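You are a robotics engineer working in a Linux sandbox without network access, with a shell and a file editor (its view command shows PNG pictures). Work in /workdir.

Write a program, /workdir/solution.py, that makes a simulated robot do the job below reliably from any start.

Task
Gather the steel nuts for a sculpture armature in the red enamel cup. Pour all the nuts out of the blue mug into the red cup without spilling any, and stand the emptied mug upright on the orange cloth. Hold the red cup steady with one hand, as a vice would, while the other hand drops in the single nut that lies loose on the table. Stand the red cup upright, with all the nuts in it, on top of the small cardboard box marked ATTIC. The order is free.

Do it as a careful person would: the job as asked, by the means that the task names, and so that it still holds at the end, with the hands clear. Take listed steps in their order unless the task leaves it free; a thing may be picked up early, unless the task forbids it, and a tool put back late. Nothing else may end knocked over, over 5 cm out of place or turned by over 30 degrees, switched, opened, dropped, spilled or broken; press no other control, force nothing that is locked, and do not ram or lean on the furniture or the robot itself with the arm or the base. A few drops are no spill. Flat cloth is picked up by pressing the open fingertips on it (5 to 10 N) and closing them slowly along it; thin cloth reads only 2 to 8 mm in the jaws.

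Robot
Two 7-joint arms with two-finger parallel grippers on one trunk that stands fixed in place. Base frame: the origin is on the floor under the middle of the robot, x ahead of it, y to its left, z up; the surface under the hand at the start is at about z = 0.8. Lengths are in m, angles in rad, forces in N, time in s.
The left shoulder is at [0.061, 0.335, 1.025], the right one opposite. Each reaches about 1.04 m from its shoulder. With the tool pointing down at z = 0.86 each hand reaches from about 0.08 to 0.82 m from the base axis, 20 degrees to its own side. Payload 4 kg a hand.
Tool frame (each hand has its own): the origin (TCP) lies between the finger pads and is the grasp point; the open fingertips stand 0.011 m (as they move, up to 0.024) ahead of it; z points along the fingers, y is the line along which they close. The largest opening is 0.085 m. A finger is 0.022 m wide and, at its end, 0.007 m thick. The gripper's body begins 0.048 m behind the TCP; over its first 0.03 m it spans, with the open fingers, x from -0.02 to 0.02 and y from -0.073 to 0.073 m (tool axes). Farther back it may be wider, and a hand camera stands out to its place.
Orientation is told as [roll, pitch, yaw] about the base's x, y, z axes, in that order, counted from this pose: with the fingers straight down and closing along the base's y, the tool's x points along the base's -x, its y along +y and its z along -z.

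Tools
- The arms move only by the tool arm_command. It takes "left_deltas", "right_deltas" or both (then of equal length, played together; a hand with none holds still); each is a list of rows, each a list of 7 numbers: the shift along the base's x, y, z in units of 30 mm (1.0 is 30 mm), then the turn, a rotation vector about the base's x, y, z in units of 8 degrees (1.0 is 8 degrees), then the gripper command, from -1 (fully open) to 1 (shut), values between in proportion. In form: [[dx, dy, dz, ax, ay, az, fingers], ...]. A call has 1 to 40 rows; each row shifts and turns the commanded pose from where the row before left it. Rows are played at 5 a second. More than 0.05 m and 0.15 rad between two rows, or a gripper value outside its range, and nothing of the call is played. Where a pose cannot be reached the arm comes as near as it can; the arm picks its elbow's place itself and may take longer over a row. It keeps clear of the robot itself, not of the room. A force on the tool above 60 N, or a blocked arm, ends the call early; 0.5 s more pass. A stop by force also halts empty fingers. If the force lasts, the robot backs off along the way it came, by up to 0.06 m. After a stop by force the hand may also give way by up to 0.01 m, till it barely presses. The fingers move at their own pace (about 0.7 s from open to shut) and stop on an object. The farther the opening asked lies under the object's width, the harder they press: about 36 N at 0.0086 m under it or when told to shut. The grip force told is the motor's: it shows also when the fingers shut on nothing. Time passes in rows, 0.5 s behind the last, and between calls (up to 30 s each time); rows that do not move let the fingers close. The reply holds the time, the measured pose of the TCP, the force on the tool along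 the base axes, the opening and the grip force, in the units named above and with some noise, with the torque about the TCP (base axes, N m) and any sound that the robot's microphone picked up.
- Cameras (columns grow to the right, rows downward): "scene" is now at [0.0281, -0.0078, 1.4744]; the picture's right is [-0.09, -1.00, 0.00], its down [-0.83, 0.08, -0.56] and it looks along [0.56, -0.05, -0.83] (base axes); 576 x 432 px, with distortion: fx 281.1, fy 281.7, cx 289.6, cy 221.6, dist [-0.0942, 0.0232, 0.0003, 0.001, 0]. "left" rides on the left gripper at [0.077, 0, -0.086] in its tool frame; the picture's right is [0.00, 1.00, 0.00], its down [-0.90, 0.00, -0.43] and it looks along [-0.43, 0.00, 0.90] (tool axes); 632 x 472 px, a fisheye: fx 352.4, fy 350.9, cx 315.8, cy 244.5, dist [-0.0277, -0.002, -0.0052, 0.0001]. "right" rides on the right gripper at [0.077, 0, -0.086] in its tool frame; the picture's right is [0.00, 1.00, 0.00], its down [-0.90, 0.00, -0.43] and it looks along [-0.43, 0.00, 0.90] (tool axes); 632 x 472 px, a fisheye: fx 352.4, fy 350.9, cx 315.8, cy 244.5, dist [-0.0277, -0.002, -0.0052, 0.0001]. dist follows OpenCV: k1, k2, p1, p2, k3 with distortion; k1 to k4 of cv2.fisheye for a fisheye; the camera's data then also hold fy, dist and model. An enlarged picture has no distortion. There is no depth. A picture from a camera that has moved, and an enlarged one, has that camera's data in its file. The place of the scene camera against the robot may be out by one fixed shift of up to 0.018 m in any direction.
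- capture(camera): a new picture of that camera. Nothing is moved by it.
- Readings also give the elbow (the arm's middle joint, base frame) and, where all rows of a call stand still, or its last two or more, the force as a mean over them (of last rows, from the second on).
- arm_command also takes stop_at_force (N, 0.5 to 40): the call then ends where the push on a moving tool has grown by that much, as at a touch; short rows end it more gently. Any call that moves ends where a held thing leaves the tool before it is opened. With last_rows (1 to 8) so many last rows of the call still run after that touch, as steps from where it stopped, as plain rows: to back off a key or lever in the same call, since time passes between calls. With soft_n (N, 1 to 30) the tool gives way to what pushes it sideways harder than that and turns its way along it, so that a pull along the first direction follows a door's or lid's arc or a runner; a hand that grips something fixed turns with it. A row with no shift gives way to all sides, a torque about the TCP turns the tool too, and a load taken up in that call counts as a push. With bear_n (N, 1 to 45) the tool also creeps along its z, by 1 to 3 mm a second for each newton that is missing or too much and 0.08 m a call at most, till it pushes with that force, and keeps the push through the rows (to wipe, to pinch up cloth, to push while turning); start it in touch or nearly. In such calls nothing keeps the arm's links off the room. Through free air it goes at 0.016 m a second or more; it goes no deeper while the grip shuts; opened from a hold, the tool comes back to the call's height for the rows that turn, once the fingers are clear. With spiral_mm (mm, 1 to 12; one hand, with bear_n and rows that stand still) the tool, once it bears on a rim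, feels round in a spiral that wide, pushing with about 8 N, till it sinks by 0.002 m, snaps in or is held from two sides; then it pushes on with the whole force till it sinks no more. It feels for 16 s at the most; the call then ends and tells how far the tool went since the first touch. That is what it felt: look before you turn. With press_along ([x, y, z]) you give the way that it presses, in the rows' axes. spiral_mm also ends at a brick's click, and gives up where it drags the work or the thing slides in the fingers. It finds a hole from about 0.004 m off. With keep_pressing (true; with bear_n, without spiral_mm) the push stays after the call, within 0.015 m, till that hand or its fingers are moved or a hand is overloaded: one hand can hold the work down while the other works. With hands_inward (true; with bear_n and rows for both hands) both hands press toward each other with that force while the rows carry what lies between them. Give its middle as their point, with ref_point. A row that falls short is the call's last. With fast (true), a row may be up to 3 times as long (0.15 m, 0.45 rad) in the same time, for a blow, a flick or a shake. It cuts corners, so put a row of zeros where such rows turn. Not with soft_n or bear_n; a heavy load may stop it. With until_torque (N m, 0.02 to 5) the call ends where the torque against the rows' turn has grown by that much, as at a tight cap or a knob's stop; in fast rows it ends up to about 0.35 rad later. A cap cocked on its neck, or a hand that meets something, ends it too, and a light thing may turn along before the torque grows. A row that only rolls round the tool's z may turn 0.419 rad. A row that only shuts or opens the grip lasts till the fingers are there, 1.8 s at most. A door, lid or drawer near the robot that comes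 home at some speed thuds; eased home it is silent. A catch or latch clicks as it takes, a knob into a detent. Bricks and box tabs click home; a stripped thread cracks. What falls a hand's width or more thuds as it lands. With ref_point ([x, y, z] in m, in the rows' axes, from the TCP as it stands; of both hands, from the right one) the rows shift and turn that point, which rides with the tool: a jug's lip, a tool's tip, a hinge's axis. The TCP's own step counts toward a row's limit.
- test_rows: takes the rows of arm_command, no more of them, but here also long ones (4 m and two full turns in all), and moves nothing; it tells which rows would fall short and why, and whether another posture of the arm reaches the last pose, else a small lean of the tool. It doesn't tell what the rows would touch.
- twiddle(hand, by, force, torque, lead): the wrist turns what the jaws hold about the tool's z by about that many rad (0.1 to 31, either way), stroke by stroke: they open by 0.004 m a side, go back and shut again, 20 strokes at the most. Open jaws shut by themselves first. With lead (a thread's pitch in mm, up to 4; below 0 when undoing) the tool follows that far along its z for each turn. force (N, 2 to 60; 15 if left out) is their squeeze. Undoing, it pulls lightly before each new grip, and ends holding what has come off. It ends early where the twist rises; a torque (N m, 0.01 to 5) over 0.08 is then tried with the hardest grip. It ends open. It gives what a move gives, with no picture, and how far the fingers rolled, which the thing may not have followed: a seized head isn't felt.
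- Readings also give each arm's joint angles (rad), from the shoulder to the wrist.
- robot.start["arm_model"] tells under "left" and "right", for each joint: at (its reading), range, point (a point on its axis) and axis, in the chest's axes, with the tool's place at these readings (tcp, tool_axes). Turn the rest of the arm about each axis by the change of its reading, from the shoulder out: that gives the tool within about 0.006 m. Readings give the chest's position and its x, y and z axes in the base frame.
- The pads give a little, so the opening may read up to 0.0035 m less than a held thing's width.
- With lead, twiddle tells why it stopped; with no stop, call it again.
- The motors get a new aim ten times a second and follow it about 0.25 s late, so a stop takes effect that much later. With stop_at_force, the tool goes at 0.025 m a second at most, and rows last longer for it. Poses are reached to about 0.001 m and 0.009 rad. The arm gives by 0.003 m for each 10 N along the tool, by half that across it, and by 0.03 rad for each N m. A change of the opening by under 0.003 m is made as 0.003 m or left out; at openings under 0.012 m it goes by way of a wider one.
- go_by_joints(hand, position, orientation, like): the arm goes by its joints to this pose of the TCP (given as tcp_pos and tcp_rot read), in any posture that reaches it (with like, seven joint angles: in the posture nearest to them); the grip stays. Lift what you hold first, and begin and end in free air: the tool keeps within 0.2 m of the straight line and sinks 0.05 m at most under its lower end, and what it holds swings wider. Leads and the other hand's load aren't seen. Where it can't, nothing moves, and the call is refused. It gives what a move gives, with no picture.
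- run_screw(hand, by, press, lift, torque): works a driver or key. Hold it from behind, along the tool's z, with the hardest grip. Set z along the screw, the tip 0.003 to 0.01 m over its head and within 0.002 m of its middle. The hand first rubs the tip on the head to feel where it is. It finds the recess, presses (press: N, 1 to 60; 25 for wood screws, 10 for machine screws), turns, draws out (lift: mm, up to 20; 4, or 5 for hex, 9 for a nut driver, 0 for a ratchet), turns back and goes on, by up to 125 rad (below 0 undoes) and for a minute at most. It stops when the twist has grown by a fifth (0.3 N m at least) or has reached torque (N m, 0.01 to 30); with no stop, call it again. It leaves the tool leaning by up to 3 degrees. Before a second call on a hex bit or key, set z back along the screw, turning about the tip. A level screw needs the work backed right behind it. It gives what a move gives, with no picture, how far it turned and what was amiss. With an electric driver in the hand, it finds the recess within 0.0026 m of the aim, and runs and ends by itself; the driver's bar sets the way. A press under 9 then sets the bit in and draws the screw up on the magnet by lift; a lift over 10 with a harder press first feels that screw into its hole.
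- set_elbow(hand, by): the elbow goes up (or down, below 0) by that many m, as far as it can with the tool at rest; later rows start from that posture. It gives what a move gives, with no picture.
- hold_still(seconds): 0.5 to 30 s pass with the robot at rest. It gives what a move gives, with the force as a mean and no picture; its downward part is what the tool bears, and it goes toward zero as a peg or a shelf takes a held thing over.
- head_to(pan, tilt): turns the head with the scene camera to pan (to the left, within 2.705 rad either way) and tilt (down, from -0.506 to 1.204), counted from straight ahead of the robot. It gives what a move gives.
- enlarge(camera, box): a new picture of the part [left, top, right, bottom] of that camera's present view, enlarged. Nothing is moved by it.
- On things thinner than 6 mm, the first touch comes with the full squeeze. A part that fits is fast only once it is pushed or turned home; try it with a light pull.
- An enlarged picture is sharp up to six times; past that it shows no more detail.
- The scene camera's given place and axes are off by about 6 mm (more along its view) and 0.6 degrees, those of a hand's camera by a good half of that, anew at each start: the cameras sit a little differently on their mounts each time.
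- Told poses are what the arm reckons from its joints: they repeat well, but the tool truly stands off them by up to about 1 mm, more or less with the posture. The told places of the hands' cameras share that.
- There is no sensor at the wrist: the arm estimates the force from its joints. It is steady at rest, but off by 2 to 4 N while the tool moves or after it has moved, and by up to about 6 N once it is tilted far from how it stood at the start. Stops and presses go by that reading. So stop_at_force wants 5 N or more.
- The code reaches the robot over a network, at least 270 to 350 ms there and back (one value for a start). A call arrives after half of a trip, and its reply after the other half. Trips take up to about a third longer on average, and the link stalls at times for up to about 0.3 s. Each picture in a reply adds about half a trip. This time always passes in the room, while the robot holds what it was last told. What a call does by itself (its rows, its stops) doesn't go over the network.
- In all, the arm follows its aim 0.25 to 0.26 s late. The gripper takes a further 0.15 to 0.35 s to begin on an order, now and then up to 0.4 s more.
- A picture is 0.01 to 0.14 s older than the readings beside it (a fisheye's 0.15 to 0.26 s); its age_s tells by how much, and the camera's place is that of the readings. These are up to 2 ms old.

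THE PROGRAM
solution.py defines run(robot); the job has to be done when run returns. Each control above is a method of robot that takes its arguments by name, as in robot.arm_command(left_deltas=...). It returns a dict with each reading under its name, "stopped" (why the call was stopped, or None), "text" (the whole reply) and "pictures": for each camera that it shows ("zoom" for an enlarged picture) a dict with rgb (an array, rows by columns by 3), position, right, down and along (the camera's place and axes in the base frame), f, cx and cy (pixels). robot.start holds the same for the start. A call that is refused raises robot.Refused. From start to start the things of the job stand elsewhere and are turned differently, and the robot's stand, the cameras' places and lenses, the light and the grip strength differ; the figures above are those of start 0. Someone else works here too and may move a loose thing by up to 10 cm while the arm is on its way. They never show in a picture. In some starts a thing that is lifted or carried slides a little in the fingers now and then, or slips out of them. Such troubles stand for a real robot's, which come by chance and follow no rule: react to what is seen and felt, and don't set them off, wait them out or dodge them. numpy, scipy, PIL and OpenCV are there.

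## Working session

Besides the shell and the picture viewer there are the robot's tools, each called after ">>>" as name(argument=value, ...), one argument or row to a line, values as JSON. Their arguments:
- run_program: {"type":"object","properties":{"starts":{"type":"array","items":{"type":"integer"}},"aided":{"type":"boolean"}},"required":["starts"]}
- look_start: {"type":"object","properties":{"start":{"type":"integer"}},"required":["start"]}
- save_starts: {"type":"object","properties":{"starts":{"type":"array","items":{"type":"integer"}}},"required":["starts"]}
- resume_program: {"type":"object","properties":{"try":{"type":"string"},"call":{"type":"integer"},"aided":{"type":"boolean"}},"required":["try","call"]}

Start 0 reads:
time: 0.0
left_tcp_pos: [0.3441, 0.1503, 1.162]
left_tcp_rot: [0.0, 0.002, -0.002]
left_wrist_force: [0.0, 0.0, 0.0]
left_moment: [0.0, 0.0, 0.0]
left_finger_gap: 0.0853
left_gripper_force: 0.1
left_joint angles: [0.19, 0.072, -0.405, 1.419, 0.028, 1.658, 2.552]
left_elbow: [0.0881, 0.3309, 1.445]
right_tcp_pos: [0.4344, -0.1507, 1.1412]
right_tcp_rot: [0.0, 0.0, 0.0]
right_wrist_force: [0.0, 0.0, 0.0]
right_moment: [0.0, 0.0, 0.0]
right_finger_gap: 0.0853
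right_gripper_force: 0.1
right_joint angles: [0.058, 0.288, -0.557, 1.258, 0.152, 1.635, 2.555]
right_elbow: [0.1772, -0.3299, 1.4288]
chest position: [-0.0, -0.0, 1.0249]
chest axes: [[1.0, 0.0, 0.0], [0.0, 1.0, 0.0], [0.0, 0.0, 1.0]]
head pan, tilt: [-0.093, 0.977]
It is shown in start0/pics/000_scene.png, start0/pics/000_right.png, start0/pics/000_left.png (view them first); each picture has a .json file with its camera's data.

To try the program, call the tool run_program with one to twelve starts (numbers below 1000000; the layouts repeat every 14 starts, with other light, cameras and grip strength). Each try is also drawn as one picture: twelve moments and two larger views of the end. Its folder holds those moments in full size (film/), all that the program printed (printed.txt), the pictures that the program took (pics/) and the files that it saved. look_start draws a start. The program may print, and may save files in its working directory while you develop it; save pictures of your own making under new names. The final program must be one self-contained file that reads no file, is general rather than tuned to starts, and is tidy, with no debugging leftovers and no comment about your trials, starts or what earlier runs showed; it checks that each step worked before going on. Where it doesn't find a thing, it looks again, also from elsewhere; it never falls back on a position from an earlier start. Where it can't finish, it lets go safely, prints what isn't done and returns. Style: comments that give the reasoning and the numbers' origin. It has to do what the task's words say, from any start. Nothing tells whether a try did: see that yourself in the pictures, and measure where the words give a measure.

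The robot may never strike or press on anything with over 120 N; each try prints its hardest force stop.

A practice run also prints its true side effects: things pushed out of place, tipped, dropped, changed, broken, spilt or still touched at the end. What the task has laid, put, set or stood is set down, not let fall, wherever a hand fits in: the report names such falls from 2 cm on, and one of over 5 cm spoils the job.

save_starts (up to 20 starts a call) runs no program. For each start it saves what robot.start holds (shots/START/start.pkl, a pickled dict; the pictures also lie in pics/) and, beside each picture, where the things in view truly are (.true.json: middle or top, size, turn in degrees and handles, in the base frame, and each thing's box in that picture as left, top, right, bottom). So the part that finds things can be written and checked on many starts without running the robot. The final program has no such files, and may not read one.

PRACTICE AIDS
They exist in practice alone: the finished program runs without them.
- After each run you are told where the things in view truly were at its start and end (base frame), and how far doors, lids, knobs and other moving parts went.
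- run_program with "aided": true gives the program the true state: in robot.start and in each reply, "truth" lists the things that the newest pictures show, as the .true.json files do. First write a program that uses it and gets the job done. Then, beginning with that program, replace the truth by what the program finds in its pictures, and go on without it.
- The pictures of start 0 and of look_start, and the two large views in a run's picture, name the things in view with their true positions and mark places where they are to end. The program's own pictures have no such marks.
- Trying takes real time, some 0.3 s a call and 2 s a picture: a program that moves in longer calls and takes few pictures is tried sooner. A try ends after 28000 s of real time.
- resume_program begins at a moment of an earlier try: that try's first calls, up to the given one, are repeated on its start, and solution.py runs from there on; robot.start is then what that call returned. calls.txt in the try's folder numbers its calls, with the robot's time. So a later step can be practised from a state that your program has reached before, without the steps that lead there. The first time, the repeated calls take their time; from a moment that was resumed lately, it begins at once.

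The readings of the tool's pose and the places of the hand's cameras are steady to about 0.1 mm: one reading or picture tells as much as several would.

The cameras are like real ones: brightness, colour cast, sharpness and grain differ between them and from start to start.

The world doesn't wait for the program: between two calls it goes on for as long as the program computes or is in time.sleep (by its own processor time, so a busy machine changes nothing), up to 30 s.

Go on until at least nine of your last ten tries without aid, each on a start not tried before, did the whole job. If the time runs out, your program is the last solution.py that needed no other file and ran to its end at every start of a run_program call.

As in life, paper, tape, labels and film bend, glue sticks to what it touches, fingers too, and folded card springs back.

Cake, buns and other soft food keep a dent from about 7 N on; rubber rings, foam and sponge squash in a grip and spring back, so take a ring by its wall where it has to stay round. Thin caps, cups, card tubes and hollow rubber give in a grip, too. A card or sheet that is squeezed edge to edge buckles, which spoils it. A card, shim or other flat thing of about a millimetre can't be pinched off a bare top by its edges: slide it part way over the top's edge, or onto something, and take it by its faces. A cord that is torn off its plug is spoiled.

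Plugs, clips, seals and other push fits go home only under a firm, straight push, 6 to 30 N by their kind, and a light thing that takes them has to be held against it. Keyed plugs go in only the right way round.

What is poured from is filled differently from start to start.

```bash
cd /workdir; ls -laR . | head -50; cat start0/pics/*.json; nproc; python3 -V; python3 -c "import cv2, scipy, numpy; print(cv2.__version__, scipy.__version__, numpy.__version__)"
```

```text
.:
total 16
drwxr-xr-x  4 agent agent 4096 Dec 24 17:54 .
drwxr-xr-x 22 root  root  4096 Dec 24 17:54 ..
drwxr-xr-x  2 agent agent 4096 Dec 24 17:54 pics
drwxr-xr-x  3 agent agent 4096 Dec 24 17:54 start0

./pics:
total 8
drwxr-xr-x 2 agent agent 4096 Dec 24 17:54 .
drwxr-xr-x 4 agent agent 4096 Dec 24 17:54 ..

./start0:
total 12
drwxr-xr-x 3 agent agent 4096 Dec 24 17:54 .
drwxr-xr-x 4 agent agent 4096 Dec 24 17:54 ..
drwxr-xr-x 2 agent agent 4096 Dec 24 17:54 pics

./start0/pics:
total 1208
drwxr-xr-x 2 agent agent   4096 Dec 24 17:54 .
drwxr-xr-x 3 agent agent   4096 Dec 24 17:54 ..
-rw-r--r-- 1 agent agent    272 Jan  1  1970 000_left.json
-rw-r--r-- 1 agent agent 395993 Jan  1  1970 000_left.png
-rw-r--r-- 1 agent agent    272 Jan  1  1970 000_right.json
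-rw-r--r-- 1 agent agent 452510 Jan  1  1970 000_right.png
-rw-r--r-- 1 agent agent    277 Jan  1  1970 000_scene.json
-rw-r--r-- 1 agent agent 363979 Jan  1  1970 000_scene.png
{"position": [0.2666, 0.1508, 1.2486], "right": [0.001, 1.0, 0.0001], "down": [0.9038, -0.0009, 0.4279], "along": [0.4279, -0.0003, -0.9038], "f": 352.4, "cx": 315.8, "cy": 244.5, "fy": 350.9, "dist": [-0.0277, -0.002, -0.0052, 0.0001], "model": "fisheye", "age_s": 0.224}{"position": [0.3571, -0.1503, 1.228], "right": [-0.0006, 1.0, 0.0002], "down": [0.9029, 0.0005, 0.4298], "along": [0.4298, 0.0003, -0.9029], "f": 352.4, "cx": 315.8, "cy": 244.5, "fy": 350.9, "dist": [-0.0277, -0.002, -0.0052, 0.0001], "model": "fisheye", "age_s": 0.217}{"position": [0.0281, -0.0078, 1.4744], "right": [-0.0927, -0.9957, 0.0], "down": [-0.8251, 0.0768, -0.5598], "along": [0.5574, -0.0519, -0.8286], "f": 281.1, "cx": 289.6, "cy": 221.6, "fy": 281.7, "dist": [-0.0942, 0.0232, 0.0003, 0.001, 0], "model": "radial", "age_s": 0.088}2
Python 3.13.15
4.12.0 1.16.1 2.3.5
```

View /workdir/start0/pics/000_scene.png

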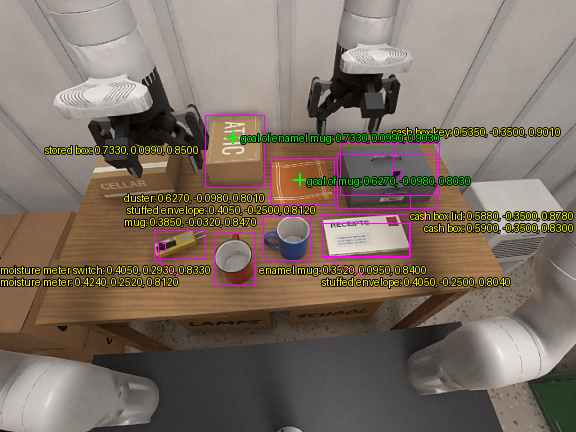

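View /workdir/start0/pics/000_right.png

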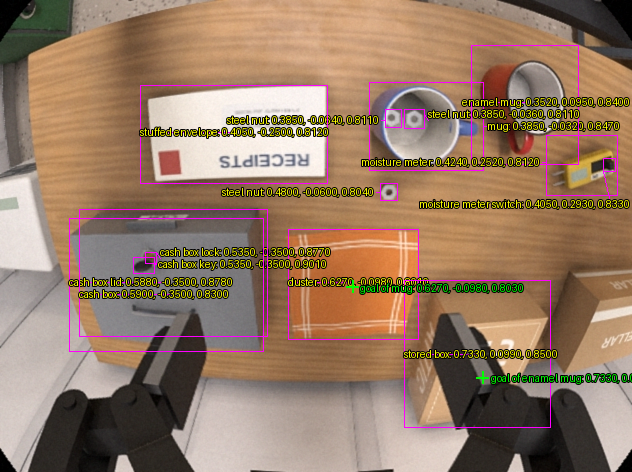

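View /workdir/start0/pics/000_left.png

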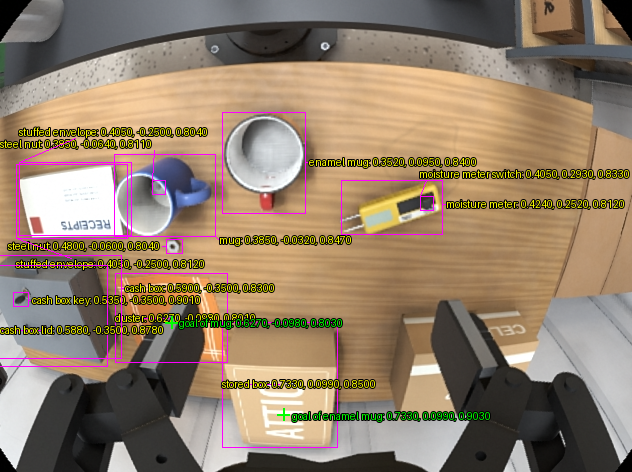

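>>> save_starts(
  starts=[0,1,2,3,4,5,6,7,8,9,10,11,12,13,14,15,16,17,18,19],
)

```text
shots/0: start.pkl, pics/000_scene.true.json, pics/000_right.true.json, pics/000_left.true.json
shots/1: start.pkl, pics/000_scene.true.json, pics/000_right.true.json, pics/000_left.true.json
shots/2: start.pkl, pics/000_scene.true.json, pics/000_right.true.json, pics/000_left.true.json
shots/3: start.pkl, pics/000_scene.true.json, pics/000_right.true.json, pics/000_left.true.json
shots/4: start.pkl, pics/000_scene.true.json, pics/000_right.true.json, pics/000_left.true.json
shots/5: start.pkl, pics/000_scene.true.json, pics/000_right.true.json, pics/000_left.true.json
shots/6: start.pkl, pics/000_scene.true.json, pics/000_right.true.json, pics/000_left.true.json
shots/7: start.pkl, pics/000_scene.true.json, pics/000_right.true.json, pics/000_left.true.json
shots/8: start.pkl, pics/000_scene.true.json, pics/000_right.true.json, pics/000_left.true.json
shots/9: start.pkl, pics/000_scene.true.json, pics/000_right.true.json, pics/000_left.true.json
shots/10: start.pkl, pics/000_scene.true.json, pics/000_right.true.json, pics/000_left.true.json
shots/11: start.pkl, pics/000_scene.true.json, pics/000_right.true.json, pics/000_left.true.json
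shots/12: start.pkl, pics/000_scene.true.json, pics/000_right.true.json, pics/000_left.true.json
shots/13: start.pkl, pics/000_scene.true.json, pics/000_right.true.json, pics/000_left.true.json
shots/14: start.pkl, pics/000_scene.true.json, pics/000_right.true.json, pics/000_left.true.json
shots/15: start.pkl, pics/000_scene.true.json, pics/000_right.true.json, pics/000_left.true.json
shots/16: start.pkl, pics/000_scene.true.json, pics/000_right.true.json, pics/000_left.true.json
shots/17: start.pkl, pics/000_scene.true.json, pics/000_right.true.json, pics/000_left.true.json
shots/18: start.pkl, pics/000_scene.true.json, pics/000_right.true.json, pics/000_left.true.json
shots/19: start.pkl, pics/000_scene.true.json, pics/000_right.true.json, pics/000_left.true.json
```

```bash
cd /workdir; ls shots/0 shots/0/pics; cat shots/0/pics/000_right.true.json; echo; python3 -c "
import pickle
s=pickle.load(open('shots/0/start.pkl','rb'))
for k,v in s.items():
    if k=='pictures':
        for c,p in v.items(): print(c,{a:(b if a!='rgb' else b.shape) for a,b in p.items()})
    else: print(k,':',v)
"
```

```text
shots/0:
pics
start.pkl

shots/0/pics:
000_left.json
000_left.png
000_left.true.json
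000_right.json
000_right.png
000_right.true.json
000_scene.json
000_scene.png
000_scene.true.json
{"time_s": 0.0, "things": [{"name": "mug", "centre": [0.385, -0.032, 0.847], "size": [0.116, 0.078, 0.095], "yaw": 90.0, "tilt": 0, "foot_top_z": [0.8, 0.895], "handles": [[0.385, 0.022, 0.855]], "box": [369, 82, 483, 170]}, {"name": "enamel mug", "centre": [0.352, 0.095, 0.84], "size": [0.118, 0.086, 0.08], "yaw": -1.0, "tilt": 0, "foot_top_z": [0.8, 0.88], "handles": [[0.409, 0.093, 0.851]], "box": [471, 45, 578, 164]}, {"name": "steel nut", "centre": [0.385, -0.036, 0.811], "size": [0.022, 0.019, 0.009], "yaw": 90.0, "tilt": 0, "foot_top_z": [0.807, 0.816], "box": [404, 109, 424, 128]}, {"name": "steel nut", "centre": [0.385, -0.064, 0.811], "size": [0.022, 0.019, 0.009], "yaw": 90.0, "tilt": 0, "foot_top_z": [0.807, 0.816], "box": [385, 109, 401, 127]}, {"name": "duster", "centre": [0.627, -0.098, 0.801], "corners": [[0.538, -0.014, 0.801], [0.544, -0.19, 0.801], [0.722, -0.185, 0.801], [0.715, -0.008, 0.801]], "top_z": 0.802, "own_corners": [[0.722, -0.185, 0.801], [0.715, -0.008, 0.801], [0.538, -0.014, 0.801], [0.544, -0.19, 0.801]], "lies_open": 1.0, "box": [288, 229, 418, 339]}, {"name": "steel nut", "centre": [0.48, -0.06, 0.804], "size": [0.022, 0.019, 0.009], "yaw": -118.0, "tilt": 0, "foot_top_z": [0.8, 0.809], "box": [380, 183, 397, 200]}, {"name": "stored box", "centre": [0.733, 0.099, 0.85], "size": [0.22, 0.16, 0.1], "yaw": 179.0, "tilt": 0, "foot_top_z": [0.8, 0.9], "box": [404, 280, 550, 427]}, {"name": "cash box key", "centre": [0.535, -0.35, 0.901], "size": [0.024, 0.004, 0.032], "yaw": 90.0, "tilt": 0, "foot_top_z": [0.885, 0.917], "box": [133, 257, 154, 273]}, {"name": "stuffed envelope", "centre": [0.405, -0.25, 0.812], "size": [0.22, 0.11, 0.008], "yaw":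 -90.0, "tilt": 0, "foot_top_z": [0.808, 0.816], "box": [140, 85, 327, 183]}, {"name": "cash box lock", "centre": [0.535, -0.35, 0.877], "handles": [[0.535, -0.35, 0.904]], "moves": "turns", "axis": [0.0, 0.0, -1.0], "pivot": [0.535, -0.35, 0.885], "now": -0.0, "shut_open": [0.0, 90.0], "box": [145, 252, 156, 263]}, {"name": "stuffed envelope", "centre": [0.405, -0.25, 0.804], "size": [0.22, 0.11, 0.008], "yaw": -90.0, "tilt": 0, "foot_top_z": [0.8, 0.808]}, {"name": "cash box lid", "centre": [0.588, -0.35, 0.878], "handles": [[0.498, -0.35, 0.865]], "moves": "turns", "axis": [0.0, 1.0, 0.0], "pivot": [0.677, -0.35, 0.861], "now": -0.0, "shut_open": [0.0, 100.0], "box": [69, 218, 263, 351]}, {"name": "moisture meter switch", "centre": [0.405, 0.293, 0.833], "handles": [[0.405, 0.293, 0.836]], "moves": "slides", "axis": [0.34, -0.94, 0.0], "now": 0.0, "shut_open": [0.0, 0.022], "box": [603, 158, 615, 171]}, {"name": "moisture meter", "centre": [0.424, 0.252, 0.812], "size": [0.136, 0.04, 0.024], "yaw": -70.0, "tilt": 0, "foot_top_z": [0.8, 0.824], "box": [546, 135, 617, 195]}, {"name": "cash box", "centre": [0.59, -0.35, 0.83], "size": [0.25, 0.17, 0.06], "yaw": -90.0, "tilt": 0, "foot_top_z": [0.8, 0.86], "box": [79, 209, 267, 336]}]}
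stopped : None
text : time: 0.0
left_tcp_pos: [0.3441, 0.1503, 1.162]
left_tcp_rot: [0.0, 0.002, -0.002]
left_wrist_force: [0.0, 0.0, 0.0]
left_moment: [0.0, 0.0, 0.0]
left_finger_gap: 0.0853
left_gripper_force: 0.1
left_joint angles: [0.19, 0.072, -0.405, 1.419, 0.028, 1.658, 2.552]
left_elbow: [0.0881, 0.3309, 1.445]
right_tcp_pos: [0.4344, -0.1507, 1.1412]
right_tcp_rot: [0.0, 0.0, 0.0]
right_wrist_force: [0.0, 0.0, 0.0]
right_moment: [0.0, 0.0, 0.0]
right_finger_gap: 0.0853
right_gripper_force: 0.1
right_joint angles: [0.058, 0.288, -0.557, 1.258, 0.152, 1.635, 2.555]
right_elbow: [0.1772, -0.3299, 1.4288]
chest position: [-0.0, -0.0, 1.0249]
chest axes: [[1.0, 0.0, 0.0], [0.0, 1.0, 0.0], [0.0, 0.0, 1.0]]
head pan, tilt: [-0.093, 0.977]
time : 0.0
left_tcp_pos : [0.3441, 0.1503, 1.162]
left_tcp_rot : [0.0, 0.002, -0.002]
left_wrist_force : [0.0, 0.0, 0.0]
left_moment : [0.0, 0.0, 0.0]
left_finger_gap : 0.0853
left_gripper_force : 0.1
left_joint angles : [0.19, 0.072, -0.405, 1.419, 0.028, 1.658, 2.552]
left_elbow : [0.0881, 0.3309, 1.445]
right_tcp_pos : [0.4344, -0.1507, 1.1412]
right_tcp_rot : [0.0, 0.0, 0.0]
right_wrist_force : [0.0, 0.0, 0.0]
right_moment : [0.0, 0.0, 0.0]
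right_finger_gap : 0.0853
right_gripper_force : 0.1
right_joint angles : [0.058, 0.288, -0.557, 1.258, 0.152, 1.635, 2.555]
right_elbow : [0.1772, -0.3299, 1.4288]
chest position : [-0.0, -0.0, 1.0249]
chest axes : [[1.0, 0.0, 0.0], [0.0, 1.0, 0.0], [0.0, 0.0, 1.0]]
head pan, tilt : [-0.093, 0.977]
scene {'position': array([ 0.0281, -0.0078,  1.4744]), 'right': array([-0.0927, -0.9957,  0.    ]), 'down': array([-0.8251,  0.0768, -0.5598]), 'along': array([ 0.5574, -0.0519, -0.8286]), 'f': 281.1, 'cx': 289.6, 'cy': 221.6, 'fy': 281.7, 'dist': array([-0.0942,  0.0232,  0.0003,  0.001 ,  0.    ]), 'model': 'radial', 'age_s': 0.088, 'rgb': (432, 576, 3)}
right {'position': array([ 0.3571, -0.1503,  1.228 ]), 'right': array([-6.e-04,  1.e+00,  2.e-04]), 'down': array([9.029e-01, 5.000e-04, 4.298e-01]), 'along': array([ 4.298e-01,  3.000e-04, -9.029e-01]), 'f': 352.4, 'cx': 315.8, 'cy': 244.5, 'fy': 350.9, 'dist': array([-0.0277, -0.002 , -0.0052,  0.0001]), 'model': 'fisheye', 'age_s': 0.217, 'rgb': (472, 632, 3)}
left {'position': array([0.2666, 0.1508, 1.2486]), 'right': array([1.e-03, 1.e+00, 1.e-04]), 'down': array([ 9.038e-01, -9.000e-04,  4.279e-01]), 'along': array([ 4.279e-01, -3.000e-04, -9.038e-01]), 'f': 352.4, 'cx': 315.8, 'cy': 244.5, 'fy': 350.9, 'dist': array([-0.0277, -0.002 , -0.0052,  0.0001]), 'model': 'fisheye', 'age_s': 0.224, 'rgb': (472, 632, 3)}
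arm_model : {'left': {'at': [0.19042, 0.07208, -0.40474, 1.41895, 0.02775, 1.65806, 2.55115], 'range': [[-3.05433, 3.05433], [-2.19911, 2.19911], [-3.05433, 3.05433], [0.03491, 2.53073], [-3.05433, 3.05433], [-2.04204, 2.04204], [-3.05433, 3.05433]], 'point': [[0.06, 0.33, -0.1284], [0.061, 0.3353, 0.0], [0.0771, 0.3387, 0.2098], [0.0884, 0.3305, 0.4198], [0.2572, 0.2094, 0.4378], [0.3447, 0.1504, 0.4469], [0.3443, 0.1503, 0.2794]], 'axis': [[0.0, 0.0, -1.0], [0.1892, 0.9819, 0.0], [0.0708, -0.0136, 0.9974], [0.5596, 0.8283, -0.0284], [0.827, -0.5557, 0.0854], [0.5578, 0.83, -0.0008], [-0.0019, 0.0003, -1.0]], 'slides': [False, False, False, False, False, False, False], 'tcp': [0.344, 0.1503, 0.1374], 'tool_axes': [[-1.0, 0.0014, 0.0019], [0.0014, 1.0, 0.0003], [-0.0019, 0.0003, -1.0]]}, 'right': {'at': [0.0576, 0.2885, -0.55676, 1.25803, 0.15097, 1.63572, 2.55603], 'range': [[-3.05433, 3.05433], [-2.19911, 2.19911], [-3.05433, 3.05433], [0.03491, 2.53073], [-3.05433, 3.05433], [-2.04204, 2.04204], [-3.05433, 3.05433]], 'point': [[0.06, -0.33, -0.1284], [0.0603, -0.3354, 0.0], [0.1204, -0.3383, 0.2017], [0.1766, -0.3296, 0.4043], [0.3464, -0.2094, 0.4189], [0.4344, -0.1509, 0.4258], [0.4344, -0.1507, 0.2583]], 'axis': [[0.0, 0.0, 1.0], [-0.0576, 0.9983, 0.0], [-0.284, -0.0164, -0.9587], [-0.5546, 0.8184, 0.1503], [-0.8316, -0.5516, -0.0652], [-0.5528, 0.8333, 0.0002], [-0.0002, -0.0004, 1.0]], 'slides': [False, False, False, False, False, False, False], 'tcp': [0.4344, -0.1506, 0.1163], 'tool_axes': [[-1.0, -0.0001, -0.0002], [-0.0001, 1.0, 0.0004], [0.0002, 0.0004, -1.0]]}}
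```

```bash
cd /workdir; mkdir -p dev; python3 -c "
import pickle, numpy as np
from PIL import Image
for part,rng in enumerate([range(0,6),range(6,12),range(12,18)]):
    ims=[pickle.load(open(f'shots/{i}/start.pkl','rb'))['pictures']['scene']['rgb'] for i in rng]
    m=np.vstack([np.hstack(ims[:3]),np.hstack(ims[3:])])
    Image.fromarray(m).save(f'dev/scenes{part}.png')
"
```

```text
(no output)
```

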